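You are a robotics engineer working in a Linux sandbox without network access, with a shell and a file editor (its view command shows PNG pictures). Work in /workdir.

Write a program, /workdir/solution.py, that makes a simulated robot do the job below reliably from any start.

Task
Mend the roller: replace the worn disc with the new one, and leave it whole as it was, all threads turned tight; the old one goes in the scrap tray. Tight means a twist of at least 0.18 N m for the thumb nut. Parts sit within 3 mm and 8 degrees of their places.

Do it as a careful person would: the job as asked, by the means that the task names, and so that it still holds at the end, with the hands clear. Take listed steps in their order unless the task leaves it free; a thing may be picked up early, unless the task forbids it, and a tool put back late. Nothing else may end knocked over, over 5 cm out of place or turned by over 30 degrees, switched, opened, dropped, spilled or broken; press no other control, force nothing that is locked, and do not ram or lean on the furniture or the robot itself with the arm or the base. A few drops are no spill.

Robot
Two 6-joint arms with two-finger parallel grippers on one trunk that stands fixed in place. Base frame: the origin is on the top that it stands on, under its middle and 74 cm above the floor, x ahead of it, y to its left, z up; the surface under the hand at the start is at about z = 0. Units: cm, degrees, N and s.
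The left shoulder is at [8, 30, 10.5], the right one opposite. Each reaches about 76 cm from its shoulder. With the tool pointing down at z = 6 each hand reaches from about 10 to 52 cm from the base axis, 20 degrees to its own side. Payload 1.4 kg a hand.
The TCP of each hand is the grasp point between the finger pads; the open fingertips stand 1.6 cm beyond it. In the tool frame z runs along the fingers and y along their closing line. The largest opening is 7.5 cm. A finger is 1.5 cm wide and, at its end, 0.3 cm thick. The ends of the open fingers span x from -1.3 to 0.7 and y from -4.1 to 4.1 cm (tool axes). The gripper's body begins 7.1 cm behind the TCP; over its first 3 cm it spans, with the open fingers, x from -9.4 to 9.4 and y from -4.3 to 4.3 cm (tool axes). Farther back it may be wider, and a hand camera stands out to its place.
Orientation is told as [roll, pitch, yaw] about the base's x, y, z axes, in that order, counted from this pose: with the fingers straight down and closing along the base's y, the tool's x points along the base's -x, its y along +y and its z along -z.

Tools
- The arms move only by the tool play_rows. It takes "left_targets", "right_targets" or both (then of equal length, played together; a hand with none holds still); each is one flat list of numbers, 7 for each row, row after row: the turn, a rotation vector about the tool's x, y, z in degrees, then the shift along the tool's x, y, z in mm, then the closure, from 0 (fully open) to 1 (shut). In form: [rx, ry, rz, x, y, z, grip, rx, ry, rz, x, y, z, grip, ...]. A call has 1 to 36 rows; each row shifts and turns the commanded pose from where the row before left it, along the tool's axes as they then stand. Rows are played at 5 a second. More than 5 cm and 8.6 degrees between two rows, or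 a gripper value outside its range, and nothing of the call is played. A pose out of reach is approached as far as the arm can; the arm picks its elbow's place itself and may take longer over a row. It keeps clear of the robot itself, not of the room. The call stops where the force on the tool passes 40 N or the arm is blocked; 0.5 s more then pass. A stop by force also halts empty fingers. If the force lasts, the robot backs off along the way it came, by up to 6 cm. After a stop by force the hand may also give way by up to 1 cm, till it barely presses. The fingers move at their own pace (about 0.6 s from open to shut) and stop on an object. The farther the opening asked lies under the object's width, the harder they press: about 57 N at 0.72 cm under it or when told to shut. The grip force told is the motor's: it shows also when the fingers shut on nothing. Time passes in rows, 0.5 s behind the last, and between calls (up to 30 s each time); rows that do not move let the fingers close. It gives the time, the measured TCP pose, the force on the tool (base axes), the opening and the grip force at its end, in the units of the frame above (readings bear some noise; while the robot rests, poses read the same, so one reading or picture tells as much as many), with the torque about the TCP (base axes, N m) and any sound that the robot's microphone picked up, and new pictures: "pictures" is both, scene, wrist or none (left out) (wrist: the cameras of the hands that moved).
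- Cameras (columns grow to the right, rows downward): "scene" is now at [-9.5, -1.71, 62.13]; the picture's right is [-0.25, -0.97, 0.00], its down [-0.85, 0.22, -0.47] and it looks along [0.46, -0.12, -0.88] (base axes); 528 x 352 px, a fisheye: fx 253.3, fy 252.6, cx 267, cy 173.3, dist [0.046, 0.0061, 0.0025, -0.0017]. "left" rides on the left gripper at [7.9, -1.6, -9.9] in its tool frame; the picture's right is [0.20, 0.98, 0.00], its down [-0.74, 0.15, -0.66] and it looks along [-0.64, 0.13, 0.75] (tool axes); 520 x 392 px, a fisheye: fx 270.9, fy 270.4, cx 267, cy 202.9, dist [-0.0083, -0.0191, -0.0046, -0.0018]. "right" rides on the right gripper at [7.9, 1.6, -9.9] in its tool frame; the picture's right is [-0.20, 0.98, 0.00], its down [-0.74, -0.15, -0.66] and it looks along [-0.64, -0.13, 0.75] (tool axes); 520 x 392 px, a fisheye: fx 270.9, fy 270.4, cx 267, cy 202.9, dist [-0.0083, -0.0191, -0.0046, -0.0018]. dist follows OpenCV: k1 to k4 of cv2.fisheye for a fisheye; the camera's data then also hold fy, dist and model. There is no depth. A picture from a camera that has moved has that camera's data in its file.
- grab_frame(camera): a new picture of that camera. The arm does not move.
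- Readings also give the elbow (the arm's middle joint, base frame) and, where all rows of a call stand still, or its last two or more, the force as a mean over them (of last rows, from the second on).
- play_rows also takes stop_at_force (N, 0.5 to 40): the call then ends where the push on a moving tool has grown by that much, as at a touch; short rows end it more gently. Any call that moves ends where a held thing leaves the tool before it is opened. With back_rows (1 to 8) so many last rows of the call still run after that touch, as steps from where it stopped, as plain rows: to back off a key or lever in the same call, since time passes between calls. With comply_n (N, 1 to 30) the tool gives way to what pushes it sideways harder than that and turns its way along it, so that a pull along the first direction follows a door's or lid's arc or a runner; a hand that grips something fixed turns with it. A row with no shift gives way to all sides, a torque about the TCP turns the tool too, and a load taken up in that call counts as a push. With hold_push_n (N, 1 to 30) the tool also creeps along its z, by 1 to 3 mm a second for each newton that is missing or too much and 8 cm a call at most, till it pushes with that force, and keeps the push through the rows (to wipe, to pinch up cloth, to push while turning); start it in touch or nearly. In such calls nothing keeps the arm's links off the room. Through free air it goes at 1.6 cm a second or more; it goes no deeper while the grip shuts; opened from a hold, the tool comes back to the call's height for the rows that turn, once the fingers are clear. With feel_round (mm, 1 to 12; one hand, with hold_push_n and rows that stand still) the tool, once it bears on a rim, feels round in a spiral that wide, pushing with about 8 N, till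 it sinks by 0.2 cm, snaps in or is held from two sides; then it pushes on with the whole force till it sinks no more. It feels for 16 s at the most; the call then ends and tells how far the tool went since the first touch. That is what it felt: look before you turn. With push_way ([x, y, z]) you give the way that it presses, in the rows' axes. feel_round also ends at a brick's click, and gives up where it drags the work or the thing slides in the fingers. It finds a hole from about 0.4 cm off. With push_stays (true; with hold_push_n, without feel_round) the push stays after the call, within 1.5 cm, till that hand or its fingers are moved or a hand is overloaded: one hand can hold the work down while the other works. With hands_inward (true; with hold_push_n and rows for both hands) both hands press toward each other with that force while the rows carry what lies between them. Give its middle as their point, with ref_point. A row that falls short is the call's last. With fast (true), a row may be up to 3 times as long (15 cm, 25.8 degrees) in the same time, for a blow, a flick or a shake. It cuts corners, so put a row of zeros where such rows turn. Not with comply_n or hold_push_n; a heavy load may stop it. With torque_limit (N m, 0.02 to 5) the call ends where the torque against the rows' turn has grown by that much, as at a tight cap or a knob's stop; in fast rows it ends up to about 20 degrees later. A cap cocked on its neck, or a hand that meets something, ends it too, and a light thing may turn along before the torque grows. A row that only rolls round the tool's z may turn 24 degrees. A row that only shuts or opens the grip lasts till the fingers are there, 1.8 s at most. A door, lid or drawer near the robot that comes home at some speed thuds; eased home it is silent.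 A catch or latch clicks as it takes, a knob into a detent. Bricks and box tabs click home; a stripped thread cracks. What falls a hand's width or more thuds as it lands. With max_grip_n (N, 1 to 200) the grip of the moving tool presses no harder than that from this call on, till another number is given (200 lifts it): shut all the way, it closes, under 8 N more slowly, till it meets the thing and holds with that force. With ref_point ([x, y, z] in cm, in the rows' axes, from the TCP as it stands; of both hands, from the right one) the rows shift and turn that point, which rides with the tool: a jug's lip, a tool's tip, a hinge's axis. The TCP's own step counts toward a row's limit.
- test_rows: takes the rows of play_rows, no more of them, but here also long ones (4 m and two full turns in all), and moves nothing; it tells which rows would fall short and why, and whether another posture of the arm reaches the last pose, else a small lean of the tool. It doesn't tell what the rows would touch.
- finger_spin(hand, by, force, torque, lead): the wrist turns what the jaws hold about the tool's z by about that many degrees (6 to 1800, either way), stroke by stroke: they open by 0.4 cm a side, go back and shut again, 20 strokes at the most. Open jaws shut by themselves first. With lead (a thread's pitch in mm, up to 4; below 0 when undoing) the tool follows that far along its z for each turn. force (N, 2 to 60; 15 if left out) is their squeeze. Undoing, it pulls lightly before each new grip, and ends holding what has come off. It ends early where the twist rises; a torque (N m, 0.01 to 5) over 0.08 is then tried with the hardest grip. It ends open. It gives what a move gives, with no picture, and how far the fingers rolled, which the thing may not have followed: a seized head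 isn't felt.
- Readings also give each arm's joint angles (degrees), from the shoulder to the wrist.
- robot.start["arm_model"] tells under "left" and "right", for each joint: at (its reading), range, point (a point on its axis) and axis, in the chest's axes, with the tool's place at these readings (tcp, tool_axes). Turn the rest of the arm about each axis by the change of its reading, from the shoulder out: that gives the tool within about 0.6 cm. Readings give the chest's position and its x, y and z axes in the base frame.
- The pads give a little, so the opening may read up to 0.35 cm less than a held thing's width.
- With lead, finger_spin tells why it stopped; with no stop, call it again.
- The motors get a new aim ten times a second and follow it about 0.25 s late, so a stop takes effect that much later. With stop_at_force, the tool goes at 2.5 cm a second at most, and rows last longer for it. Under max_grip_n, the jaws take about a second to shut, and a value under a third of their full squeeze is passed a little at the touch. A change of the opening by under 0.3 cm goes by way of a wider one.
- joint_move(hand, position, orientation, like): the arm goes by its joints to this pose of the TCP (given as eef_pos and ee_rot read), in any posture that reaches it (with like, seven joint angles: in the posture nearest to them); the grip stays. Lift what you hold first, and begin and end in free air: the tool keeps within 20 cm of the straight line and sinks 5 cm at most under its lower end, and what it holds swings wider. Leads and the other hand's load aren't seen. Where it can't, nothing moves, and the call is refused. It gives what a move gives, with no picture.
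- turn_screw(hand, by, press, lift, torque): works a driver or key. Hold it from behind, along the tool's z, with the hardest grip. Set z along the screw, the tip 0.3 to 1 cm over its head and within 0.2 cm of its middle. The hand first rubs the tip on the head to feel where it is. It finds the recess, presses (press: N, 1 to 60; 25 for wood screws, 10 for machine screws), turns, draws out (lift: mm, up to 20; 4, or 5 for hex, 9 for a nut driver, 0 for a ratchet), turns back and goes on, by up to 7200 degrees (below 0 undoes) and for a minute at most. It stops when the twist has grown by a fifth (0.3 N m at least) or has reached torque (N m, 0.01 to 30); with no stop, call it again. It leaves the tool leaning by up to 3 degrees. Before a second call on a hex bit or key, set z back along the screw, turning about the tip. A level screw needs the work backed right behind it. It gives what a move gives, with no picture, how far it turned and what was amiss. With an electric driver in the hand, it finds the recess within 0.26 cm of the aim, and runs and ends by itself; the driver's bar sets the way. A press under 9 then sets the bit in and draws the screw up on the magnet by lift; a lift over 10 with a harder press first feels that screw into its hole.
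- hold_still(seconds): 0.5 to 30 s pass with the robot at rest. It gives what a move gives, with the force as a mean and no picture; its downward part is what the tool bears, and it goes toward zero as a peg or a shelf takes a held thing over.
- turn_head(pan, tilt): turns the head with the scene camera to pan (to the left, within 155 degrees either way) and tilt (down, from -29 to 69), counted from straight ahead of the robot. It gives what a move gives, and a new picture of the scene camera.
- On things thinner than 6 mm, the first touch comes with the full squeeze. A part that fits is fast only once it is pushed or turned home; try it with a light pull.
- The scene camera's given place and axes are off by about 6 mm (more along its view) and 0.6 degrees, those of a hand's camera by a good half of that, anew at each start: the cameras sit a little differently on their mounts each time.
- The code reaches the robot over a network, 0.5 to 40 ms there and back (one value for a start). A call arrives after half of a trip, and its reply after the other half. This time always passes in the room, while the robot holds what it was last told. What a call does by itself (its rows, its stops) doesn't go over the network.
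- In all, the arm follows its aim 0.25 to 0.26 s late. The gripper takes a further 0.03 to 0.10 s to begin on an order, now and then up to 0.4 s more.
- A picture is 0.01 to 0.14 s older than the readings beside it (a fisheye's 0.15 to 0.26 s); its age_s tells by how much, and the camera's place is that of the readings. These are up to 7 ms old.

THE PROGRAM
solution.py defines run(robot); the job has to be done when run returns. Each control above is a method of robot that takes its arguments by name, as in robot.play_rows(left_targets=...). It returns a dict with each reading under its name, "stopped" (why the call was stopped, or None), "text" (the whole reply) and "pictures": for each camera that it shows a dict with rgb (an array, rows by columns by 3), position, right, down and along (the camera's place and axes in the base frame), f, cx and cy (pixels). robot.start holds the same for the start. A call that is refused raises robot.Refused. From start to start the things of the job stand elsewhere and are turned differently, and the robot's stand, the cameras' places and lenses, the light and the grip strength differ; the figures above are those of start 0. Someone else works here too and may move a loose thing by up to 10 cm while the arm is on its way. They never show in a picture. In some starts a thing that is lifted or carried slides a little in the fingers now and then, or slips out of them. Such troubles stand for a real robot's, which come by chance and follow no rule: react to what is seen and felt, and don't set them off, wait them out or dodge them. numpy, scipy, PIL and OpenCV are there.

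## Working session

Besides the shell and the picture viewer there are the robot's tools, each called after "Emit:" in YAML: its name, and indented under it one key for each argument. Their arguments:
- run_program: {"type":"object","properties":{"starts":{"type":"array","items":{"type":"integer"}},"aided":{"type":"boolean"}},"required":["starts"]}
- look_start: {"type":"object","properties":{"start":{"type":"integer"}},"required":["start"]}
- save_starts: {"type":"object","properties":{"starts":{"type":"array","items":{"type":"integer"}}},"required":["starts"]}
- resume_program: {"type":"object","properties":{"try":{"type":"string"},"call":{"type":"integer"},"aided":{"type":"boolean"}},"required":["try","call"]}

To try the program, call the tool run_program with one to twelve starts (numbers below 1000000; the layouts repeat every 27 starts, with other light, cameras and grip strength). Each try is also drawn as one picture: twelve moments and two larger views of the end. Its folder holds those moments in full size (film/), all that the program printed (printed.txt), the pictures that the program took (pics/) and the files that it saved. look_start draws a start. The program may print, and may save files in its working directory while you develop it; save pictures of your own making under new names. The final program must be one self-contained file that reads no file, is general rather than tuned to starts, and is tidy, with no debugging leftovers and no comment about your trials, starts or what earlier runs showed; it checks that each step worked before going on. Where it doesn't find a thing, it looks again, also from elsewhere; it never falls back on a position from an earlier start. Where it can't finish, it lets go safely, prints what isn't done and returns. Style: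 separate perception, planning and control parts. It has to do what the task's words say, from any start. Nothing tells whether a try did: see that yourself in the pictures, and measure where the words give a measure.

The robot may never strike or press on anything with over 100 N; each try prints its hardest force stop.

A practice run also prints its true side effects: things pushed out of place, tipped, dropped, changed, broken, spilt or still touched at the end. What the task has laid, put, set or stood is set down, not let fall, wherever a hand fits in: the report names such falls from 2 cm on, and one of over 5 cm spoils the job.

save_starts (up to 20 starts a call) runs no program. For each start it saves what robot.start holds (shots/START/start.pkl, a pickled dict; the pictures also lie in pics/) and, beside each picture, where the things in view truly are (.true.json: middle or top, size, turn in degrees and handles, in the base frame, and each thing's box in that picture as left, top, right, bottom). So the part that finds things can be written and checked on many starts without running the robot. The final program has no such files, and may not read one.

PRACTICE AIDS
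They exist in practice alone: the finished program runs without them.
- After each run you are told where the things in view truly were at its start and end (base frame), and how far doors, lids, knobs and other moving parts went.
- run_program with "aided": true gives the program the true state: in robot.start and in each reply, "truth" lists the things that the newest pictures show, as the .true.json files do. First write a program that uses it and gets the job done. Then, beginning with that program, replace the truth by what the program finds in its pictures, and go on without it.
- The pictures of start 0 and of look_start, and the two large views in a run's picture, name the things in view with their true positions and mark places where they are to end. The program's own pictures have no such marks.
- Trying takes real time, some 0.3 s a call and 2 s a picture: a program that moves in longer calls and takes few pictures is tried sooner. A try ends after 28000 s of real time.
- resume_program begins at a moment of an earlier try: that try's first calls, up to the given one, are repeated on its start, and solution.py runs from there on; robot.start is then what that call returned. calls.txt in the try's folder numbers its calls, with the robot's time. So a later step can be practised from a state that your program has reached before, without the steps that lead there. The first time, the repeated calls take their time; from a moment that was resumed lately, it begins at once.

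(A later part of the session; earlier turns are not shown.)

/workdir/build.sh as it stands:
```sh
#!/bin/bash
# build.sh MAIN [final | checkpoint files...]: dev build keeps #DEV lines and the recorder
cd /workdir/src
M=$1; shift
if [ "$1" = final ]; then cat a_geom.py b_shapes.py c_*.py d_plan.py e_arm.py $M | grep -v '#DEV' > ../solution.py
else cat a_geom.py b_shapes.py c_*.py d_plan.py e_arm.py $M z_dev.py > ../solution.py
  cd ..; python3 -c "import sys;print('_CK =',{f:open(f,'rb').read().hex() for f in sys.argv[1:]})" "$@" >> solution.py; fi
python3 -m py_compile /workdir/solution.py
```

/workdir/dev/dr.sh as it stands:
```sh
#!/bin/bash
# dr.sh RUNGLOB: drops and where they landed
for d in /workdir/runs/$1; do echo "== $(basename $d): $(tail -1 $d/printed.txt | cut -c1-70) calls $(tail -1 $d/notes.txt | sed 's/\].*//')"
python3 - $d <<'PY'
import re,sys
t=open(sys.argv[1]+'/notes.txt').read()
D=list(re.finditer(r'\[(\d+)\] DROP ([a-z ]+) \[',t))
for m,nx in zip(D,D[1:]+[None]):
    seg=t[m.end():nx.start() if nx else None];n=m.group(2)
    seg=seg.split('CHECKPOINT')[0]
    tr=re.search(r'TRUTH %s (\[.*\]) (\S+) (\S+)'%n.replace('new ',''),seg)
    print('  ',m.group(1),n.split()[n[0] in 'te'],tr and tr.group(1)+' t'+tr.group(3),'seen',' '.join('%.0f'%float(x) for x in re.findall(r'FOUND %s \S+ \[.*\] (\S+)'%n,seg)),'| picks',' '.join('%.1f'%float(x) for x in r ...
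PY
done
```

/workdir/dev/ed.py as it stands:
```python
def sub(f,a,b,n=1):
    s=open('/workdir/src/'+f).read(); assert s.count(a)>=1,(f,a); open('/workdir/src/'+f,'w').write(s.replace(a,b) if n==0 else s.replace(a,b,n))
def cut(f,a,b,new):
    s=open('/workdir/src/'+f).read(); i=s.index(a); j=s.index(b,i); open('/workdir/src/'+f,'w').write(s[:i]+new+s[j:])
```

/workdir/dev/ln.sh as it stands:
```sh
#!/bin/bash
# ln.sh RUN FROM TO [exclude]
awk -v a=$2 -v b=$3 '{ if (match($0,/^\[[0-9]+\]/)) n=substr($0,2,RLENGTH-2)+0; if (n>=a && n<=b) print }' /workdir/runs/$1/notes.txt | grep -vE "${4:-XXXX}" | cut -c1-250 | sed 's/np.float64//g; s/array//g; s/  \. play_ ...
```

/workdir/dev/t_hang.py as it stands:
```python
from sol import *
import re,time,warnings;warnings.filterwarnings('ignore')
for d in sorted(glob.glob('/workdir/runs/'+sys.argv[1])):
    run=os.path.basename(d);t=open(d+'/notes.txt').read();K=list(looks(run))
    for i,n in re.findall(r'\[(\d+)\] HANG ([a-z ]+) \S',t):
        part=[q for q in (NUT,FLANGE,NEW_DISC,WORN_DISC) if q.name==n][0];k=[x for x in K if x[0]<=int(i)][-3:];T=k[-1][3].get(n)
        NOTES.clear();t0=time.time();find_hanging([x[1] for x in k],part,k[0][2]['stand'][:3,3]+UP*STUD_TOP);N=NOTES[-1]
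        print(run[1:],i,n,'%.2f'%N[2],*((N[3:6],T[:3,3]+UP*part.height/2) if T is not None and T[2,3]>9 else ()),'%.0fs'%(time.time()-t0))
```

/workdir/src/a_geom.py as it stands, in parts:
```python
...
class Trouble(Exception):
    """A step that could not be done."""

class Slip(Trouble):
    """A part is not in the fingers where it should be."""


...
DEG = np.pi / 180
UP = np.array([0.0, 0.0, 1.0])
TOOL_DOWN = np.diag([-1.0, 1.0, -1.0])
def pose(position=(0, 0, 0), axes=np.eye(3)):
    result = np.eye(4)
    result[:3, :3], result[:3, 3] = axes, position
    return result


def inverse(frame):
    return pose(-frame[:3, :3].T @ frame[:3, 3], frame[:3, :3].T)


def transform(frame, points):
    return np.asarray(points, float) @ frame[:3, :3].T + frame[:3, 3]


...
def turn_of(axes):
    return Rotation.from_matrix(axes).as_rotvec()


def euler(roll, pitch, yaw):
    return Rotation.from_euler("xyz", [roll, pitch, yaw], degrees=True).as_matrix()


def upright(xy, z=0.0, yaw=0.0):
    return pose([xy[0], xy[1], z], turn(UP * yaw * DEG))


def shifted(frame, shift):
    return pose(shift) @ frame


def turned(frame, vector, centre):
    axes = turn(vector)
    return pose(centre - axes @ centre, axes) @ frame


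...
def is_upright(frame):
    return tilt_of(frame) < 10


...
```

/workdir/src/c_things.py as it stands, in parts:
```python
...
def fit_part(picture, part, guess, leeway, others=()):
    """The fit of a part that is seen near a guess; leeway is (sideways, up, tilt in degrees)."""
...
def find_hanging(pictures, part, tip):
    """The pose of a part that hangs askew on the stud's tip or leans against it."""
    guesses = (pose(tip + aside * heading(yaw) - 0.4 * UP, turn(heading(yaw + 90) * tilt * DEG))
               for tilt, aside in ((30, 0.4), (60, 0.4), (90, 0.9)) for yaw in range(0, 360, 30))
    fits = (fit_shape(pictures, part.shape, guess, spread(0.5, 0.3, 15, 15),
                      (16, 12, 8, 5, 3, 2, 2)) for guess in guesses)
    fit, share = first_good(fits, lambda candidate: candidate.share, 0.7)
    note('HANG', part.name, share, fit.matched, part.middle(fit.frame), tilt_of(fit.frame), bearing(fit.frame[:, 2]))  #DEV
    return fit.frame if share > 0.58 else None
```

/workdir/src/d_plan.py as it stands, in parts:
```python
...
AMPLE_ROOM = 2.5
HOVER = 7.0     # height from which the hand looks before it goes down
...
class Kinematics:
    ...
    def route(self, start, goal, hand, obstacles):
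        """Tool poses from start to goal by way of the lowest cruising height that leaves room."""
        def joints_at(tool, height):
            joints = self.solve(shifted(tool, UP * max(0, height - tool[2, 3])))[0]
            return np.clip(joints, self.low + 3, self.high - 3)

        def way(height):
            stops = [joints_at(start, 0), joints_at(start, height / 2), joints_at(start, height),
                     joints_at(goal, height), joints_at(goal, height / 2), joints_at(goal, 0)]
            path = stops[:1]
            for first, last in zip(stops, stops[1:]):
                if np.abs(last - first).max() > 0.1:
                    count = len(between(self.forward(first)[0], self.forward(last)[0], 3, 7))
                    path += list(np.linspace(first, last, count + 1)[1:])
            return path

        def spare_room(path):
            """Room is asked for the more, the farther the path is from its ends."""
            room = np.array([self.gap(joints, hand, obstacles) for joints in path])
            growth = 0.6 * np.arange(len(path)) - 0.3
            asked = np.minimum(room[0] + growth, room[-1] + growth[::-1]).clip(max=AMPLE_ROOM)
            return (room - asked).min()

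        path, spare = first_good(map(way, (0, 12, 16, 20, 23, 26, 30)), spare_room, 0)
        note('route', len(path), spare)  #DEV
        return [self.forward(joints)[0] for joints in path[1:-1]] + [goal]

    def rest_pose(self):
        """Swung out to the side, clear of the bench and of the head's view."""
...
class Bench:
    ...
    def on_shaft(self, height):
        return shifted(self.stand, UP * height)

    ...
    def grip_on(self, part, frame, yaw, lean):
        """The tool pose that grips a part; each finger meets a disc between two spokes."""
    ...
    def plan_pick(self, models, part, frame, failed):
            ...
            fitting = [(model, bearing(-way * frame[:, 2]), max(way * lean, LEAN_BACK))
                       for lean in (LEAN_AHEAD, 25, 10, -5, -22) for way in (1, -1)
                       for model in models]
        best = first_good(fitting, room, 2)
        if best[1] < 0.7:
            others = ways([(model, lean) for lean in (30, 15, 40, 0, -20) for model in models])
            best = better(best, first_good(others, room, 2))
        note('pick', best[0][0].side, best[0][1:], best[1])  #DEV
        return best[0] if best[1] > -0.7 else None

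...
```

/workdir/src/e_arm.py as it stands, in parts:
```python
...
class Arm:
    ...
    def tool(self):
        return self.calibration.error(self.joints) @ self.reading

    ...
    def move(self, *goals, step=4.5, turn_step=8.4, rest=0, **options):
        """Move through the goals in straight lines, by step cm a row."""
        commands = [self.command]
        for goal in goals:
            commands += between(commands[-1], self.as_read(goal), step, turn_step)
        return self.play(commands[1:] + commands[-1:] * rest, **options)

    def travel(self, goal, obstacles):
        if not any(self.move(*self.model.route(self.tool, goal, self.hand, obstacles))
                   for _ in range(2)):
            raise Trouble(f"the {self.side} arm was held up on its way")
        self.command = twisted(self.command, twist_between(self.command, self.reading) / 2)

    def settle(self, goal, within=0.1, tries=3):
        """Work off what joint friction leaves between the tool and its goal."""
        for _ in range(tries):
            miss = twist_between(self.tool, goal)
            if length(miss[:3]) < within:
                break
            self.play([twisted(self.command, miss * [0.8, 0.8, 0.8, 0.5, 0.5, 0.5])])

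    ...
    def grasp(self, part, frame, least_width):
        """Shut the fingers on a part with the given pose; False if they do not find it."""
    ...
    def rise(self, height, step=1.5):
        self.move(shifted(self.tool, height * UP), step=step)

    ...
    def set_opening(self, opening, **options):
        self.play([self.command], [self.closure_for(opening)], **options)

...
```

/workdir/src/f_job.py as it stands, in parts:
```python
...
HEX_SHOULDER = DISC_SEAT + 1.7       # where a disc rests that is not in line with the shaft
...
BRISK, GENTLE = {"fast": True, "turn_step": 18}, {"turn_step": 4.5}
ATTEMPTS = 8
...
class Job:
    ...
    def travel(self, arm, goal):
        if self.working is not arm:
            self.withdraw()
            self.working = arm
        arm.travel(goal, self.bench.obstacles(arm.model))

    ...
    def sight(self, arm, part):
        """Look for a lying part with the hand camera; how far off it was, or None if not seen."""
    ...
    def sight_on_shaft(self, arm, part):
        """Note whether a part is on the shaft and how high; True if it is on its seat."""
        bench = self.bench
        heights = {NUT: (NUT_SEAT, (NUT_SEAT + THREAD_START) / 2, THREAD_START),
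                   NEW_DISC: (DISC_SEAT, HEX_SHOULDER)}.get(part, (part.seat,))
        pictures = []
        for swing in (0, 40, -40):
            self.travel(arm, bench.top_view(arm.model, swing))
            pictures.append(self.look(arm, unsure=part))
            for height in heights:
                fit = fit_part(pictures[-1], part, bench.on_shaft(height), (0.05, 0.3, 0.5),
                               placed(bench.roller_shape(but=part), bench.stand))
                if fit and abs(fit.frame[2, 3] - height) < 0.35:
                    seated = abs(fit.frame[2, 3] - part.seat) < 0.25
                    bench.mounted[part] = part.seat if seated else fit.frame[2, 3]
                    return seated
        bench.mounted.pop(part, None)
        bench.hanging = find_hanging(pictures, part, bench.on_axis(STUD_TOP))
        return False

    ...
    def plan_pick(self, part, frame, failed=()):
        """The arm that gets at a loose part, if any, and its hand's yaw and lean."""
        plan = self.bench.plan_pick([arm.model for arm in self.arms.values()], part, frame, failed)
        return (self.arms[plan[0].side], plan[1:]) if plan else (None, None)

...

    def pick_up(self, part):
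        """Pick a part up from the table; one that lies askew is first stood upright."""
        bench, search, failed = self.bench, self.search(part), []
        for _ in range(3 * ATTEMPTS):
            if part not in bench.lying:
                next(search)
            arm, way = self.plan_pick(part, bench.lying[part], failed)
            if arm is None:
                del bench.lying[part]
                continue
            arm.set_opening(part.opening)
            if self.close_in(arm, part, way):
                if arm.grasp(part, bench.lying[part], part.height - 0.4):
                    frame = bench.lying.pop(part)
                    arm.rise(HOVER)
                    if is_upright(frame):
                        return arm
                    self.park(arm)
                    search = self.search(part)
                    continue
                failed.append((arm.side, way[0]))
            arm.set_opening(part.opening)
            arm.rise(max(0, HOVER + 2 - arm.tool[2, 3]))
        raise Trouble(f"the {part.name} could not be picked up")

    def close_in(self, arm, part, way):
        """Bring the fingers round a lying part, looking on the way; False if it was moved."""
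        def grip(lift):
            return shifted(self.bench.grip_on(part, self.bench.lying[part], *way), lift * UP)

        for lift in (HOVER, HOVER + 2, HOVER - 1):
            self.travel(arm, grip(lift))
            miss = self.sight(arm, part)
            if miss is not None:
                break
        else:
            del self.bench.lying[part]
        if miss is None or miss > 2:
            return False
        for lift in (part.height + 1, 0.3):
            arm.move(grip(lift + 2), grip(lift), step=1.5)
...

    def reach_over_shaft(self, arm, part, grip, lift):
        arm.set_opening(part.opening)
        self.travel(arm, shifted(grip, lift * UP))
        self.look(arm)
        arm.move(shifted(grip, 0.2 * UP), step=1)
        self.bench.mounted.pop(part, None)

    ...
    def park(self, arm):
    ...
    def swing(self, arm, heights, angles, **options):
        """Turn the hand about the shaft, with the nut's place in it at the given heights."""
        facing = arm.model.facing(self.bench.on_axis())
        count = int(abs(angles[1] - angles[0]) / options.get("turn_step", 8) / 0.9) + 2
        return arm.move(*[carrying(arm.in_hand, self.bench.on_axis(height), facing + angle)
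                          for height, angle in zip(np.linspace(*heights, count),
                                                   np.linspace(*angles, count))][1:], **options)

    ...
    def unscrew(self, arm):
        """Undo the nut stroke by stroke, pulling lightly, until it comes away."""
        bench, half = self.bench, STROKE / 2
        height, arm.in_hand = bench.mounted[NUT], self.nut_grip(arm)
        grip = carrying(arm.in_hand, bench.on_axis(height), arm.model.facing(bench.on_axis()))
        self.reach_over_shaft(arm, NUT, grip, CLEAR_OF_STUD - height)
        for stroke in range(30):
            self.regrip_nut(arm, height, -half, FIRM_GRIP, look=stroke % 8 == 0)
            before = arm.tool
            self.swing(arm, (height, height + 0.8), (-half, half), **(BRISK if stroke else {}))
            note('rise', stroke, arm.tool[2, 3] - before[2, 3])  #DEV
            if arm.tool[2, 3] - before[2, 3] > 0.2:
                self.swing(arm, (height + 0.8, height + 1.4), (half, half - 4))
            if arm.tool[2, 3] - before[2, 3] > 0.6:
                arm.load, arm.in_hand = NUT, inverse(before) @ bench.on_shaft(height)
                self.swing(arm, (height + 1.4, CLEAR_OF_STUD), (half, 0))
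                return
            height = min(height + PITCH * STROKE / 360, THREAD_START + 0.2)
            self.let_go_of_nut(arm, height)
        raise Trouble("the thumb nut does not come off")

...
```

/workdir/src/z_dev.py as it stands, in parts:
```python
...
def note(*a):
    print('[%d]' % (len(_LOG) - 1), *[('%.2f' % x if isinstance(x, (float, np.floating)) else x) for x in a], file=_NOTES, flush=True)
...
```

```bash
cd /workdir/dev; ./dr.sh '020_*' | cut -c1-200; ./ln.sh 020_start0 440 462 'route|regis' | cut -c1-170;  ./ln.sh 020_start9 195 206 ' r t| l t|route|regis' | cut -c1-170
```

```text
== 020_start0: Stopped: the thumb nut did not get to its place. Not done: fit and tig calls [483
   177 new [26.0, 3.0, 11.6] t0 seen  | picks 
   200 flange [25.5, 1.8, 14.7] t65 seen 0 0 0 | picks 10.9 2.5
   242 flange [42.8, 39.5, 0.5] t0 seen 0 0 0 | picks 2.2
   304 nut [16.5, -13.4, 0.9] t180 seen 180 180 180 180 90 90 90 0 0 0 1 | picks 2.2 2.0 2.4 2.2 4.8
   385 nut [26.0, 3.0, 15.2] t0 seen  | picks 
== 020_start10: Stopped: the thumb nut was not found within reach. Not done: fit and t calls [329
   159 new [31.0, 8.0, 11.6] t0 seen  | picks 
   180 flange [30.7, 7.1, 14.8] t85 seen 2 1 1 | picks 14.1 2.1
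   226 flange [36.3, 20.5, 0.5] t180 seen 0 0 0 | picks 2.1
   287 nut [-2.4, 69.1, 1.7] t90 seen  | picks 
== 020_start12: Stopped: the thumb nut was not found within reach. Not done: fit and t calls [365
   162 new [26.0, -2.0, 11.6] t0 seen  | picks 
   182 flange [26.4, -3.0, 14.7] t90 seen 0 0 0 0 | picks 7.8 2.5 2.5
   234 flange [32.6, 21.9, 0.5] t0 seen 0 0 0 | picks 2.1
   294 nut [35.1, 7.9, 1.9] t134 seen 159 | picks 0.7 -0.8 -0.4 0.4 -1.0 -2.6
== 020_start13: Stopped: the end flange was not found within reach. Not done: fit the  calls [345
   161 new [31.0, -7.0, 11.6] t0 seen  | picks 
   184 flange [31.3, -4.7, 14.8] t90 seen 34 | picks 0.9 0.8 0.5 2.3 -1.9 2.5 0.8 1.9 2.0 2.1 2.8 6.0 0.9
== 020_start14: The roller is mended, its nut is tight, and the worn disc is in the sc calls [403
   157 new [31.0, -2.0, 11.6] t0 seen  | picks 
   179 flange [31.0, -2.0, 13.1] t0 seen  | picks 
   202 nut [31.0, -2.0, 15.2] t0 seen  | picks 
   223 nut [24.5, -10.1, 0.9] t0 seen 0 0 1 | picks 3.0
== 020_start15: Stopped: the right arm was held up on its way. Not done: fit the end f calls [302
   163 new [36.0, 18.5, 2.8] t90 seen 90 90 90 90 92 91 91 90 0 1 1 | picks 1.9 2.0 3.0 2.2 2.9
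   245 new [31.0, -2.0, 11.6] t180 seen  | picks 
   267 flange [40.7, -4.7, 2.2] t90 seen  | picks 1.1 1.7
== 020_start6: Stopped: the thumb nut was not found within reach. Not done: fit and t calls [245
   159 new [31.0, 8.0, 11.6] t0 seen  | picks 
   181 flange [31.1, 8.0, 13.1] t0 seen  | picks 
   203 nut [-52.9, -13.0, -72.3] t90 seen  | picks 
== 020_start9: Stopped: the new disc was not found within reach. Not done: fit the ne calls [302
   162 new [28.2, 5.3, 1.0] t180 seen 0 0 0 | picks 0.8
   190 new [21.0, -1.9, 13.1] t173 seen  | picks 0.4 0.7 0.5 2.2 3.1 -2.9 0.2 0.5
[440] l t698 [25.23, 1.78, 19.34] [-1.4, -19.4, -52.7] F [-0.86, 0.48, -0.74] T [-0.02, 0.02, -0.01] w 5.44 0.00
[441] l t699 [25.44, 1.74, 17.43] [-1.4, -18.7, -52.4] F [0.9, -1.1, 0.3] T [0.01, 0.02, -0.05] w 5.44 0.10
[442] l t700 [25.73, 1.73, 17.11] [3.5, -17.8, -121.5] F [-1.3, 1.0, -1.8] T [0.0, -0.02, 0.02] w 5.44 0.10
[443] l t701 [25.76, 1.72, 17.11] [3.5, -17.8, -121.6] F [-0.7, 0.64, -0.6] T [0.02, -0.04, 0.0] w 5.44 0.10
[444] l t703 [25.65, 1.71, 17.09] [3.3, -17.8, -121.5] F [-0.16, -0.16, 0.23] T [0.0, -0.14, -0.02] w 3.30 56.90
[445] l t706 [26.83, -0.35, 17.97] [-2.8, -23.9, -45.6] F [-0.1, -0.2, -1.0] T [0.01, 0.02, 0.03] w 0.00 44.00 stopped in row 13 (left hand): the held thing left the tool
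[445] rise 0 0.60
[446] l t708 [24.98, 1.66, 18.41] [-3.6, -15.0, 11.7] F [0.2, -1.4, 1.9] T [0.0, 0.0, -0.03] w 0.00 43.70
[447] l t710 [25.08, 1.98, 19.16] [-1.0, -17.6, -52.7] F [1.2, -2.2, 1.5] T [0.03, 0.04, 0.04] w 0.00 43.90
[448] l t711 [25.04, 1.93, 19.16] [-1.3, -17.6, -53.0] F [0.18, -0.06, -0.35] T [0.03, 0.0, 0.02] w 5.44 0.10
[449] l t712 [23.82, 3.61, 19.74] [-1.2, -20.5, -53.0] F [0.1, -1.9, 0.9] T [0.02, -0.01, 0.01] w 5.44 0.00
[450] l t713 [23.94, 3.44, 19.75] [-1.3, -21.5, -52.7] F [-1.1, -0.1, -0.4] T [0.02, -0.02, 0.01] w 5.44 0.10
[451] l t714 [23.92, 3.43, 19.76] [-1.3, -21.5, -52.7] F [0.2, -0.41, 0.48] T [0.01, -0.02, 0.0] w 5.44 0.00
[451] TRUTH thumb nut [26.0, 3.0, 15.2] -130.00 0
[451] fit thumb nut 15 0.19 1.00 [25.43 3.61 13.29 -0.06 0.01 -0.6 ] [-0. 0.03 -0.31] 
[451] fit thumb nut 72 0.89 1.00 [25.45 3.6 14.3 -0.19 -0.02 -0.6 ] [0.02 0.02 0.32] 
[452] l t714 [23.92, 3.43, 19.76] [-1.3, -21.5, -52.7] F [0.18, -0.44, 0.56] T [0.0, 0.02, -0.02] w 5.44 0.10
[453] l t715 [25.18, 1.86, 19.27] [-1.4, -18.9, -52.7] F [-1.9, 1.4, -2.2] T [0.01, 0.01, 0.01] w 5.44 0.00
[454] l t716 [25.22, 1.88, 19.27] [-1.4, -19.0, -52.7] F [-0.65, 0.64, -0.8] T [0.02, 0.0, 0.01] w 5.44 0.00
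[455] l t717 [25.31, 1.64, 17.27] [-1.4, -18.4, -52.6] F [-0.2, 0.4, -0.3] T [0.0, 0.02, -0.04] w 5.44 0.10
[456] l t718 [25.62, 1.78, 17.0] [3.0, -17.8, -121.3] F [-2.3, 0.8, -0.3] T [0.02, -0.01, 0.02] w 5.44 0.10
[457] l t719 [25.65, 1.79, 17.01] [3.1, -17.8, -121.4] F [-0.7, 0.3, -0.46] T [0.01, -0.02, 0.02] w 5.44 0.10
[458] l t720 [25.71, 1.71, 17.02] [3.1, -17.8, -121.4] F [-0.3, 1.0, -0.5] T [-0.01, 0.01, -0.01] w 5.44 0.00
[459] l t721 [25.63, 1.7, 17.05] [3.1, -17.7, -121.5] F [-0.26, 0.32, 0.13] T [-0.06, -0.13, -0.02] w 3.33 57.00
[460] l t724 [26.7, -0.48, 17.63] [-1.4, -24.1, -56.9] F [-0.3, 1.6, -1.0] T [-0.02, -0.02, 0.04] w 0.00 29.10 stopped in row 11 (left hand): the held thing left the tool
[460] rise 0 0.28
[461] l t726 [25.01, 1.73, 18.53] [-3.7, -14.8, 11.1] F [-0.1, -0.1, 0.2] T [-0.02, -0.01, -0.02] w 0.00 29.40
[462] l t729 [25.2, 2.02, 19.26] [-1.2, -17.6, -52.7] F [0.2, 0.8, 0.2] T [0.02, -0.02, 0.02] w 0.00 29.00
[196] TRUTH disc [21.0, -1.9, 13.1] -39.00 173
[196] fit new disc 15 0.15 1.00 [19.82 -1.69 10.62 -0.03 -0.01 -6.92] [-0.02 0.02 0.02] -11.68
[196] fit new disc 61 0.43 0.96 [19.83 -1.67 12.38 -0.27 0.1 -7.92] [-0.01 0.05 0.08] -24.23
[198] fit new disc 15 0.15 1.00 [19.85 -1.7 10.86 -0.03 0.05 8.34] [0. 0.02 0.26] 11.16
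[198] fit new disc 50 0.36 0.95 [19.86 -1.71 12.33 -0.14 0.1 10.98] [0.02 0. 0.03] 28.87
[200] fit new disc 10 0.10 0.97 [19.83 -1.7 10.68 -0.02 -0.02 1.96] [-0.01 0.01 0.08] -10.19
[200] fit new disc 68 0.47 0.93 [19.83 -1.64 12.25 -0.35 -0.04 -6.03] [-0.01 0.07 -0.05] 17.21
[200] HANG new disc 0.13 75 [18.47 -2.47 14.52] 94.27 -160.01
[202] . turn_head
[202] blob new disc 0.20 [28.5 -2.5 0. ]
[202] pick left ((-65.31309534519262), 0) 0.37
[205] blob new disc 0.27 [38. 4.75 0. ]
[205] blob new disc 0.00 [28. -5.5 0. ]
[205] fit new disc 0 0.00 0.00 [28.5 -2.5 0. 0. 0. 0. ] [0. 0. 0.] -0.00
[205] fit new disc 18 0.11 0.31 [37.92 4.67 -0.19 0.01 0.01 -7.18] [-0.23 -0.08 -0.19] 13.53
[205] fit new disc 19 0.11 0.32 [ 35.4 4.55 2.48 -89.27 83.89 -74.25] [-0.35 -0.19 -0.32] 17.33
[205] fit new disc 13 0.08 0.32 [ 35.54 4.12 2.49 88.11 83.29 105.39] [-0.34 -0.12 -0.31] -24.74
[205] fit new disc 8 0.06 0.34 [ 36.12 3.44 2.74 -90.04 83.59 -36.64] [-0.13 -0.43 -0.06] 19.84
[205] fit new disc 12 0.08 0.26 [ 36.15 3.66 2.44 87.67 85.66 -178.67] [-0.6 -0.08 -0.36] 22.76
[205] fit new disc 8 0.06 0.23 [ 36.87 4.23 2.59 -94.18 89.29 35.16] [-0.38 0.36 -0.21] -2.14
[205] fit new disc 15 0.10 0.30 [ 37.44 4.53 2.71 -90.09 83.78 60.81] [-0.18 0.29 -0.09] 19.79
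[205] fit new disc 11 0.09 0.43 [37.03 4.54 1.28 -1.15 24.97 -1.76] [ 0.14 -0.21 0.1 ] -21.30
[205] fit new disc 12 0.08 0.35 [37.13 4.39 1.06 4.11 24.66 69.06] [ 0.04 0.01 -0.12] -12.74
[205] fit new disc 20 0.11 0.26 [ 36.99 4.16 0.83 -5.11 24.48 105.57] [-0.53 -0.22 -0.35] -13.99
[205] fit new disc 14 0.07 0.24 [ 37.29 4.39 0.96 -0.81 24.99 178.21] [-0.44 -0.35 -0.22] -3.25
[205] fit new disc 14 0.08 0.24 [ 36.92 5.08 0.85 0.05 25.01 -120.16] [-0.59 -0.03 -0.34] 3.58
[205] fit new disc 12 0.08 0.30 [ 37. 4.88 1.13 0.23 25. -59.7 ] [-0.1 -0.23 -0.06] 9.37
[205] fit new disc 0 0.00 0.00 [28.04 -5.62 0. 0. 0. 0. ] [0. 0. 0.] -0.00
[205] fit new disc 0 0.00 0.00 [26.67 -4.57 2.8 -0. 90. 0. ] [0. 0. 0.] -0.00
[205] fit new disc 0 0.00 0.00 [ 26.8 -5.07 2.8 -30. 90. 0. ] [0. 0. 0.] -0.00
[205] fit new disc 0 0.00 0.00 [ 27.17 -5.44 2.8 -60. 90. 0. ] [0. 0. 0.] -0.00
[205] fit new disc 0 0.00 0.00 [ 27.67 -5.57 2.8 -90. 90. 0. ] [0. 0. 0.] -0.00
[205] fit new disc 0 0.00 0.00 [ 28.17 -5.44 2.8 -120. 90. 0. ] [0. 0. 0.] -0.00
[205] fit new disc 0 0.00 0.00 [ 28.53 -5.07 2.8 -150. 90. 0. ] [0. 0. 0.] -0.00
[205] fit new disc 0 0.00 0.00 [27.39 -4.99 1.18 0. 25. 0. ] [0. 0. 0.] -0.00
[205] fit new disc 0 0.00 0.00 [27.6 -5.35 1.18 0. 25. 60. ] [0. 0. 0.] -0.00
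[205] fit new disc 0 0.00 0.00 [ 28.03 -5.35 1.18 0. 25. 120. ] [0. 0. 0.] -0.00
[205] fit new disc 0 0.00 0.00 [ 28.24 -4.99 1.18 0. 25. 180. ] [0. 0. 0.] -0.00
[205] fit new disc 0 0.00 0.00 [ 28.03 -4.62 1.18 0. 25. -120. ] [0. 0. 0.] -0.00
[205] fit new disc 0 0.00 0.00 [ 27.6 -4.62 1.18 0. 25. -60. ] [0. 0. 0.] -0.00
[205] fit new disc 0 0.00 0.00 [28.5 -2.5 0. 0. 0. 0. ] [0. 0. 0.] -0.00
[205] fit new disc 20 0.12 0.33 [38.07 4.6 -0.19 -2.79 6.76 -7.06] [-0.09 -0.15 -0.19] -15.25
[205] fit new disc 17 0.10 0.35 [35.49 4.73 2.58 58.73 71.46 75.37] [-0.27 -0. -0.22] -11.38
[205] fit new disc 13 0.09 0.35 [ 36.04 4.18 2.84 -18.72 79.41 14.06] [ 0.15 -0.06 0.04] 28.73
[205] fit new disc 12 0.08 0.29 [ 35.74 3.84 2.26 116.34 77.42 168.58] [-0.52 -0.03 -0.54] 22.19
[205] fit new disc 15 0.10 0.22 [ 36.43 3.78 2.3 146.38 78.63 -113.42] [-0.33 0.05 -0.5 ] -18.98
[205] fit new disc 9 0.08 0.20 [ 36.95 3.54 2.45 123.94 70.75 -110.96] [-0.31 -0.33 -0.35] 7.39
[205] fit new disc 13 0.08 0.30 [ 37.53 4.48 2.76 -116.98 83.77 39.61] [-0.1 0.24 -0.04] -3.68
[205] fit new disc 20 0.13 0.39 [36.94 4.48 1.19 -8.78 14.59 -8.54] [ 0.05 -0.26 0.01] 15.11
[205] fit new disc 20 0.12 0.37 [37.04 4.52 1.04 11.09 9.83 73.13] [-0.05 0.14 -0.14] 29.51
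[205] fit new disc 19 0.10 0.29 [ 37.08 4.27 0.74 3.33 11.27 113.77] [-0.43 -0.11 -0.45] 16.16
[205] fit new disc 17 0.08 0.23 [ 37.34 4.41 0.64 -3.35 30.45 179.73] [-0.39 -0.34 -0.54] 23.65
[205] fit new disc 15 0.08 0.36 [ 37.31 5.23 0.85 -16.78 8.36 -112.97] [-0.21 0.12 -0.34] 11.20
[205] fit new disc 18 0.12 0.45 [ 37.17 4.94 1.19 -18.02 8.68 -72.84] [ 0.07 -0.17 0.01] 26.04
[205] fit new disc 0 0.00 0.00 [28.04 -5.62 0. 0. 0. 0. ] [0. 0. 0.] -0.00
[205] fit new disc 0 0.00 0.00 [26.67 -4.57 2.8 -0. 90. 0. ] [0. 0. 0.] -0.00
[205] fit new disc 0 0.00 0.00 [ 26.8 -5.07 2.8 -30. 90. 0. ] [0. 0. 0.] -0.00
[205] fit new disc 0 0.00 0.00 [ 27.17 -5.44 2.8 -60. 90. 0. ] [0. 0. 0.] -0.00
[205] fit new disc 0 0.00 0.00 [ 27.67 -5.57 2.8 -90. 90. 0. ] [0. 0. 0.] -0.00
[205] fit new disc 0 0.00 0.00 [ 28.17 -5.44 2.8 -120. 90. 0. ] [0. 0. 0.] -0.00
[205] fit new disc 0 0.00 0.00 [ 28.53 -5.07 2.8 -150. 90. 0. ] [0. 0. 0.] -0.00
[205] fit new disc 0 0.00 0.00 [27.39 -4.99 1.18 0. 25. 0. ] [0. 0. 0.] -0.00
[205] fit new disc 0 0.00 0.00 [27.6 -5.35 1.18 0. 25. 60. ] [0. 0. 0.] -0.00
[205] fit new disc 0 0.00 0.00 [ 28.03 -5.35 1.18 0. 25. 120. ] [0. 0. 0.] -0.00
[205] fit new disc 0 0.00 0.00 [ 28.24 -4.99 1.18 0. 25. 180. ] [0. 0. 0.] -0.00
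[205] fit new disc 0 0.00 0.00 [ 28.03 -4.62 1.18 0. 25. -120. ] [0. 0. 0.] -0.00
[205] fit new disc 0 0.00 0.00 [ 27.6 -4.62 1.18 0. 25. -60. ] [0. 0. 0.] -0.00
```

```bash
cd /workdir/dev; ./ln.sh 020_start0 385 432 'route|regis|fit' | grep -E 'TRUTH|w [03]\.|rise' | cut -c1-190 | head -24; ./ln.sh 020_start0 25 90 'route|regis|fit' | grep -E 'TRUTH thumb|w [03]\.|rise' | cut -c1-150 | (head -5; tail -14)
```

```text
[385] r t626 [26.42, 2.74, 18.42] [-2.7, -29.9, 62.3] F [0.1, -0.3, 0.4] T [0.0, 0.02, 0.0] w 3.26 56.70
[386] r t627 [26.37, 2.76, 18.39] [-2.7, -29.9, 62.4] F [0.38, 0.28, 0.5] T [-0.02, 0.02, 0.01] w 3.84 0.00
[387] r t628 [26.97, 2.77, 18.93] [-3.8, -30.9, 62.6] F [0.47, -0.64, 0.83] T [-0.03, -0.08, 0.02] w 0.00 43.90
[391] TRUTH thumb nut [26.0, 3.0, 15.2] -129.00 0
[401] l t648 [25.63, 1.72, 17.09] [3.2, -17.8, -121.6] F [-1.26, 1.46, -0.2] T [-0.26, -0.44, -0.02] w 3.30 57.10
[402] l t651 [26.62, -0.23, 18.0] [-1.0, -23.9, -57.6] F [1.1, -1.7, 1.4] T [0.03, 0.0, 0.03] w 0.00 44.00 stopped in row 11 (left hand): the held thing left the tool; the commanded pose is 
[402] rise 0 0.63
[403] l t653 [25.15, 1.54, 18.39] [-4.2, -15.5, 12.1] F [0.4, 1.0, -0.1] T [-0.04, 0.03, -0.04] w 0.00 43.50
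[404] l t656 [24.95, 2.06, 18.89] [-1.4, -17.3, -52.3] F [-0.1, 0.5, -1.3] T [0.03, -0.01, 0.03] w 0.00 44.10
[415] l t666 [25.62, 1.7, 17.1] [3.3, -17.8, -121.7] F [-0.03, -0.26, 0.16] T [0.06, -0.1, -0.02] w 3.30 57.20
[416] l t669 [26.86, -0.54, 17.91] [-1.8, -24.5, -50.8] F [0.8, -0.4, -0.3] T [-0.02, -0.01, 0.01] w 0.00 41.90 stopped in row 12 (left hand): the held thing left the tool; the commanded pos
[416] rise 0 0.50
[417] l t671 [24.96, 1.75, 18.41] [-3.7, -14.9, 11.7] F [0.6, -0.9, 0.1] T [-0.02, 0.0, 0.0] w 0.00 42.20
[418] l t674 [24.89, 2.11, 19.08] [-1.5, -17.0, -52.4] F [0.3, -1.0, 0.4] T [0.01, 0.0, 0.0] w 0.00 42.50
[422] TRUTH thumb nut [26.0, 3.0, 15.2] -133.00 0
[430] l t685 [25.64, 1.68, 17.01] [3.1, -17.9, -121.5] F [-0.37, 0.47, -0.1] T [-0.04, -0.01, -0.04] w 3.33 56.90
[431] l t688 [26.85, -0.32, 17.95] [-2.8, -23.9, -45.2] F [-0.2, 0.1, 0.4] T [-0.01, -0.03, 0.06] w 0.00 38.60 stopped in row 13 (left hand): the held thing left the tool; the commanded pose
[431] rise 0 0.66
[432] l t690 [25.08, 1.6, 18.39] [-3.9, -15.1, 11.8] F [-1.2, 1.9, -1.3] T [0.0, -0.03, 0.0] w 0.00 38.00
[35] l t50 [25.65, 1.74, 16.43] [3.1, -17.8, -121.6] F [-0.6, 0.52, -0.27] T [-0.12, -0.2, 0.05] w 3.26 57.20
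[36] l t55 [25.15, 1.36, 16.52] [-3.5, -13.8, 16.3] F [1.5, 0.7, -1.8] T [-0.6, -0.07, -0.07] w 3.26 56.60
[36] rise 0 0.16
[39] l t60 [25.59, 1.61, 16.46] [3.5, -17.9, -121.7] F [0.03, -0.08, 0.26] T [0.0, 0.02, 0.03] w 3.33 57.10
[40] l t62 [25.26, 1.39, 16.5] [-3.7, -14.1, 16.7] F [-0.1, 3.5, -5.2] T [-0.71, 0.0, -0.05] w 3.33 57.50
```

```bash
cd /workdir; grep -nE '^ *(400|401|402) ' runs/020_start0/calls.txt | cut -c1-150; cat > src/x10.py <<'E'

def run(robot):
    S='left';r=robot.start
    rd=lambda r: pose(r[S+"_eef_pos"], euler(*r[S+"_ee_rot"]) @ TOOL_DOWN)
    cmd=[rd(r)]
    def go(goals,c=1.0,**o):
        rows=[]
        for g in goals:
            s=inverse(cmd[0])@g;rows+=[*(turn_of(s[:3,:3])/DEG),*(10*s[:3,3]),c];cmd[0]=g
        return robot.play_rows(left_targets=[float(x) for x in rows],pictures='wrist',**o)
    centre=transform(cmd[0],[0,0,1.0])
    for k in range(5): go([shifted(cmd[0],.2*UP)]*2)
    for k in range(8): go([turned(cmd[0],4*DEG*UP,centre)]*2)
    go([shifted(cmd[0],.6*UP)]*2)
E
./build.sh "f_job.py x10.py"
```

```text
400:400 646.8 s play_rows
401:401 648.2 s play_rows
402:402 650.9 s play_rows
```

Emit:
resume_program:
  try: "020_start0"
  call: 401
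  aided: true

```text
start 0: the program ran to its end; ended at 661 s after 14 calls; force stops 0; side effects: roll nut is still touched; picture: runs/021_start0/film.png
truly, at the start (base frame, cm): disc middle [26.0, 3.0, 6.0], turned -90.0 degrees; disc middle [26.0, 3.0, 8.8], turned -90.0 degrees; disc middle [15.9, -19.4, 1.0], turned 29.0 degrees; end flange middle [26.0, 3.0, 13.1], turned -90.0 degrees; thumb nut middle [26.0, 3.0, 14.5], turned -90.0 degrees; worn disc middle [26.0, 3.0, 11.6], turned -90.0 degrees; roll scrap top [21.2, 24.8, 0.4], turned -111.0 degrees; scrap tray middle [21.2, 24.8, 1.8], turned -111.0 degrees; roller leaflet middle [47.8, 12.3, 13.3], turned -91.0 degrees
truly, at the end (base frame, cm): disc middle [26.0, 3.0, 6.0], turned -90.0 degrees; disc middle [26.0, 3.0, 8.8], turned -90.0 degrees; disc middle [26.0, 3.0, 11.6], turned -92.0 degrees; end flange middle [26.0, 3.0, 13.1], turned -146.0 degrees; thumb nut middle [26.1, 3.1, 16.6], turned -97.0 degrees; worn disc middle [21.3, 24.6, 1.4], turned 45.0 degrees; roll scrap top [21.2, 24.8, 0.4], turned -111.0 degrees; roller leaflet middle [47.8, 12.3, 13.3], turned -91.0 degrees; scrap tray middle [21.2, 24.8, 1.8], turned -111.0 degrees
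```

```bash
cd /workdir; d=$(ls -t runs | head -1); echo $d; dev/ln.sh $d 0 99 'TRUTH (disc|end|worn|rol|scr)' | cut -c1-170
```

```text
021_start0
[1] l t649 [25.63, 1.73, 17.1] [3.1, -17.7, -121.6] F [0.1, 1.2, 0.4] T [-0.02, 0.01, 0.0] w 3.30 56.90
[1] TRUTH thumb nut [26.0, 3.0, 15.2] -129.00 0
[2] l t650 [25.59, 1.72, 17.55] [3.3, -17.8, -121.7] F [0.0, 1.1, -0.1] T [-0.01, -0.01, 0.0] w 3.30 56.70
[2] TRUTH thumb nut [26.0, 3.0, 15.7] -129.00 0
[3] l t651 [25.56, 1.73, 17.68] [3.2, -17.8, -121.7] F [0.0, 1.1, -1.5] T [0.0, -0.01, 0.0] w 3.30 56.60
[3] TRUTH thumb nut [26.0, 3.0, 15.8] -129.00 0
[4] l t652 [25.58, 1.76, 17.91] [3.3, -17.8, -121.7] F [-0.6, -0.9, -0.7] T [0.02, -0.01, 0.0] w 3.30 56.90
[4] TRUTH thumb nut [26.0, 3.1, 16.0] -129.00 0
[5] l t653 [25.55, 1.73, 18.09] [3.2, -17.8, -121.7] F [-0.2, 0.9, -2.0] T [-0.03, 0.01, -0.02] w 3.30 57.10
[5] TRUTH thumb nut [26.0, 3.0, 16.2] -129.00 0
[6] l t654 [25.62, 1.6, 18.1] [3.2, -17.9, -117.8] F [-0.6, 1.1, -1.0] T [0.01, 0.01, 0.0] w 3.30 56.90
[6] TRUTH thumb nut [26.1, 2.9, 16.2] -125.00 0
[7] l t655 [25.59, 1.71, 18.06] [3.2, -17.9, -113.6] F [0.8, -1.2, 0.2] T [0.04, 0.02, -0.03] w 3.30 56.90
[7] TRUTH thumb nut [26.1, 3.0, 16.2] -121.00 0
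[8] l t656 [25.54, 1.7, 18.04] [3.1, -17.9, -109.8] F [0.2, -0.8, -0.1] T [0.0, 0.01, 0.0] w 3.30 56.20
[8] TRUTH thumb nut [26.0, 3.0, 16.1] -117.00 1
[9] l t657 [25.47, 1.73, 18.02] [3.0, -17.8, -105.5] F [0.6, -0.6, 1.1] T [-0.01, 0.0, -0.01] w 3.30 56.90
[9] TRUTH thumb nut [26.0, 3.0, 16.1] -113.00 1
[10] l t658 [25.46, 1.67, 18.01] [2.8, -17.8, -101.5] F [0.1, -0.1, -0.6] T [-0.02, -0.01, -0.02] w 3.30 57.30
[10] TRUTH thumb nut [26.0, 2.9, 16.1] -109.00 1
[11] l t658 [25.53, 1.7, 18.07] [3.1, -17.9, -97.6] F [0.1, -0.9, 0.2] T [0.0, -0.02, 0.03] w 3.30 57.20
[11] TRUTH thumb nut [26.1, 3.0, 16.1] -105.00 2
[12] l t659 [25.51, 1.67, 18.03] [3.2, -17.9, -93.8] F [0.5, -1.2, 0.6] T [-0.01, 0.01, -0.03] w 3.30 56.60
[12] TRUTH thumb nut [26.1, 3.0, 16.1] -101.00 2
[13] l t660 [25.49, 1.7, 18.02] [3.1, -17.9, -89.4] F [1.7, -1.3, 0.5] T [-0.03, -0.02, -0.04] w 3.30 56.60
[13] TRUTH thumb nut [26.2, 3.0, 16.1] -97.00 2
[14] l t661 [25.48, 1.79, 18.51] [3.1, -17.9, -89.4] F [0.3, 0.4, -0.7] T [0.0, 0.0, 0.0] w 3.30 56.80
[14] TRUTH thumb nut [26.1, 3.1, 16.6] -97.00 2
```

```bash
cd /workdir/dev; ./ln.sh 020_start15 276 302 'regis|fit|TRUTH (disc|worn|rol|scr|thumb)|File|~~|\^\^' | grep -E 'pick|stopped|reach|route|blob' | cut -c1-330 | tail -16;  ./ln.sh 020_start12 300 330 'regis|fit|TRUTH (disc|worn|rol|scr)| l t| r t|route' | cut -c1-150 | head -24
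```

```text
[286] route 2 2.17
[288] blob end flange 0.14 [ 14.5 -15.5 0. ]
[288] blob end flange 0.00 [-10. -52. 0.]
[288] route 2 1.75
[290] blob end flange 0.16 [ 14.5 -13.5 0. ]
[290] blob end flange 0.00 [-10. -52. 0.]
[292] route 12 0.66
[294] blob end flange 0.26 [ 4. -14.25 0. ]
[294] pick right ((167.23237870827765), -20) 1.70
[295] route 12 1.66
[296] route 26 -3.53
[298] r t453 [8.12, -12.85, 12.11] [-3.4, 14.1, 137.1] F [1.1, 2.6, 1.0] T [0.0, -0.05, -0.01] w 6.41 0.20 right hand out of reach, approached as far as the arm can: row 4 (row 4: the arm would meet the robot's body; short by 0.6 cm and 3.
[298] route 8 -3.33
[299] r t454 [8.13, -12.85, 12.11] [-3.4, 14.1, 137.1] F [-0.3, 0.0, 0.4] T [0.0, 0.01, -0.01] w 6.41 0.10 right hand out of reach, approached as far as the arm can: row 1 (row 1: the arm would meet the robot's body; short by 1.3 cm and 6.
 return self.pick_up(part)
[301] route 26 0.30
[300] TRUTH thumb nut [35.1, 7.9, 1.9] -119.00 134
[304] HANG thumb nut 0.14 38 [26.84 -4.15 14.03] 97.67 -101.59
[306] . turn_head
[306] blob thumb nut 0.26 [11.5 14. 0. ]
[307] . turn_head
[307] blob thumb nut 0.28 [34. 7.25 0. ]
[308] . turn_head
[308] blob thumb nut 0.24 [15. 23.25 0. ]
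[310] blob thumb nut 0.53 [34.75 9.25 0. ]
[310] pick right ((3.777817386137208), 25) 0.68
[314] blob thumb nut 0.35 [35.5 8.25 0. ]
[314] blob thumb nut 0.60 [36.25 7.75 0. ]
[314] FOUND thumb nut 0.64 [36.93 7.47 1.6 ] 159.16 -10.30
[316] pick right ((169.69811051185943), -22) -0.80
[319] blob thumb nut 0.34 [14.25 21.75 0. ]
[321] blob thumb nut 0.37 [14.25 21.75 0. ]
[321] pick right ((130.94211187138234), 40) -0.38
[325] blob thumb nut 0.00 [12.5 25. 0. ]
[325] blob thumb nut 0.06 [11. 24. 0.]
[327] blob thumb nut 0.08 [10.25 23.5 0. ]
[327] blob thumb nut 0.20 [10.75 23.5 0. ]
[329] blob thumb nut 0.00 [15.75 16.75 0. ]
[329] blob thumb nut 0.00 [16. 18.25 0. ]
```

```bash
cd /workdir/dev; cat > /tmp/e3.py <<'E'
from ed import *
sub('a_geom.py','''class Slip(Trouble):''','''class Blocked(Trouble):
    """An arm has no free way to where it should go."""


class Slip(Trouble):''')
sub('d_plan.py','''        note('route', len(path), spare)  #DEV
''','''        note('route', len(path), spare)  #DEV
        if spare < -AMPLE_ROOM - 0.5:
            raise Blocked(f"the {self.side} arm has no free way")
''')
sub('e_arm.py','raise Trouble(f"the {self.side} arm was held up','raise Blocked(f"the {self.side} arm was held up')
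sub('d_plan.py','return best[0] if best[1] > -0.7 else None','return best[0] if best[1] > -1.3 else None')
sub('c_things.py','''               for tilt, aside in ((30, 0.4), (60, 0.4), (90, 0.9)) for yaw in range(0, 360, 30))
''','''               for tilt, aside in ((30, 0.4), (60, 0.4), (90, 0.7), (90, 1.7))
               for yaw in range(0, 360, 30))
''')
cut('f_job.py','    def pick_up(self, part):','    def reach_over_shaft(','''    def pick_up(self, part):
        """Pick a part up from the table; one that lies askew is first stood upright."""
        bench, search, failed = self.bench, self.search(part), []
        for _ in range(4 * ATTEMPTS):
            if part not in bench.lying:
                next(search)
            arm, way = self.plan_pick(part, bench.lying[part], failed)
            miss = self.hover(arm, part, way) if arm else None
            if miss is None:
                del bench.lying[part]
            elif miss < 2:
                search = self.search(part)
                if self.close_in(arm, part, way):
                    arm.rise(HOVER)
                    if is_upright(arm.held):
                        return arm
                    self.park(arm)
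                else:
                    failed.append((arm.side, way[0]))
                    arm.set_opening(part.opening)
                    arm.rise(max(0, HOVER + 2 - arm.tool[2, 3]))
        raise Trouble(f"the {part.name} could not be picked up")

    def over(self, part, way, lift):
        return shifted(self.bench.grip_on(part, self.bench.lying[part], *way), lift * UP)

    def hover(self, arm, part, way):
        """Look at a lying part from over its place; how far off it was, or None if not seen."""
        arm.set_opening(part.opening)
        with suppress(Blocked):
            for lift in (HOVER, HOVER + 2, HOVER - 1):
                self.travel(arm, self.over(part, way, lift))
                miss = self.sight(arm, part)
                if miss is not None:
                    return miss
        return None

    def close_in(self, arm, part, way):
        """Go down on a lying part, looking on the way, and grip it; False if it is missed."""
        for lift in (part.height + 1, 0.3):
            arm.move(self.over(part, way, lift + 2), self.over(part, way, lift), step=1.5)
            if (self.sight(arm, part) or 0) > 0.8:
                return False
        arm.settle(self.over(part, way, 0))
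        if not arm.grasp(part, self.bench.lying[part], part.height - 0.4):
            return False
        del self.bench.lying[part]
        return True

''')
sub('f_job.py','''                fit = fit_part(pictures[-1], part, bench.on_shaft(height), (0.05, 0.3, 0.5),
''','''                leeway = (0.15, 0.3, 6) if height == HEX_SHOULDER else (0.05, 0.3, 0.5)
                fit = fit_part(pictures[-1], part, bench.on_shaft(height), leeway,
''')
sub('f_job.py','''            self.swing(arm, (height, height + 0.8), (-half, half), **(BRISK if stroke else {}))
''','''            self.swing(arm, (height, height + 0.6), (-half, -half))  # a loose nut jams if pressed
            self.swing(arm, (height + 0.6, height + 0.8), (-half, half), **(BRISK if stroke else {}))
''')
E
PYTHONPATH=.:$PYTHONPATH python3 /tmp/e3.py; python3 t_hang.py '020_*' | awk '{print $1,$2,$4,$5,$6,$7,$8,$9,$10}' | awk '$4>0.44'; cat ../runs/01[5689]*/notes.txt ../runs/020*/notes.txt | grep -E '\] route' | awk '{print $4}' | sort -n | head -12 | tr '\n' ' '; cat ../runs/015*/notes.txt | grep -E '\] rise' | awk '{n[$3]++; s[$3]+=$4; if($4>m[$3])m[$3]=$4} END{for(k=0;k<19;k++) if(n[k]) printf "%d:%d %.2f %.2f | ",k,n[k],s[k]/n[k],m[k]}'; cd ..; ./build.sh f_job.py
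```

```text
20_start0 210 flange 0.64 (224, array([24.96, 2.47, 14.78]), np.float64(64.44950403935307))
20_start10 190 flange 0.84 (314, array([30.81, 6.86, 14.78]), np.float64(84.773920555592))
20_start12 192 flange 0.74 (292, array([27.55, -3.24, 14.76]), np.float64(89.90476476543732))
-3.53 -3.33 -2.05 -1.98 -0.49 -0.43 -0.40 -0.37 -0.36 -0.36 -0.24 -0.23 0:13 0.08 0.12 | 1:13 0.07 0.14 | 2:13 0.07 0.13 | 3:13 0.07 0.12 | 4:13 0.08 0.14 | 5:13 0.07 0.15 | 6:13 0.07 0.14 | 7:13 0.08 0.15 | 8:13 0.08 0.19 | 9:13 0.07 0.11 | 10:13 0.08 0.13 | 11:13 0.08 0.14 | 12:13 0.08 0.13 | 13:13 0.07 0.12 | 14:13 0.12 0.72 | 15:12 0.87 1.01 | 
```

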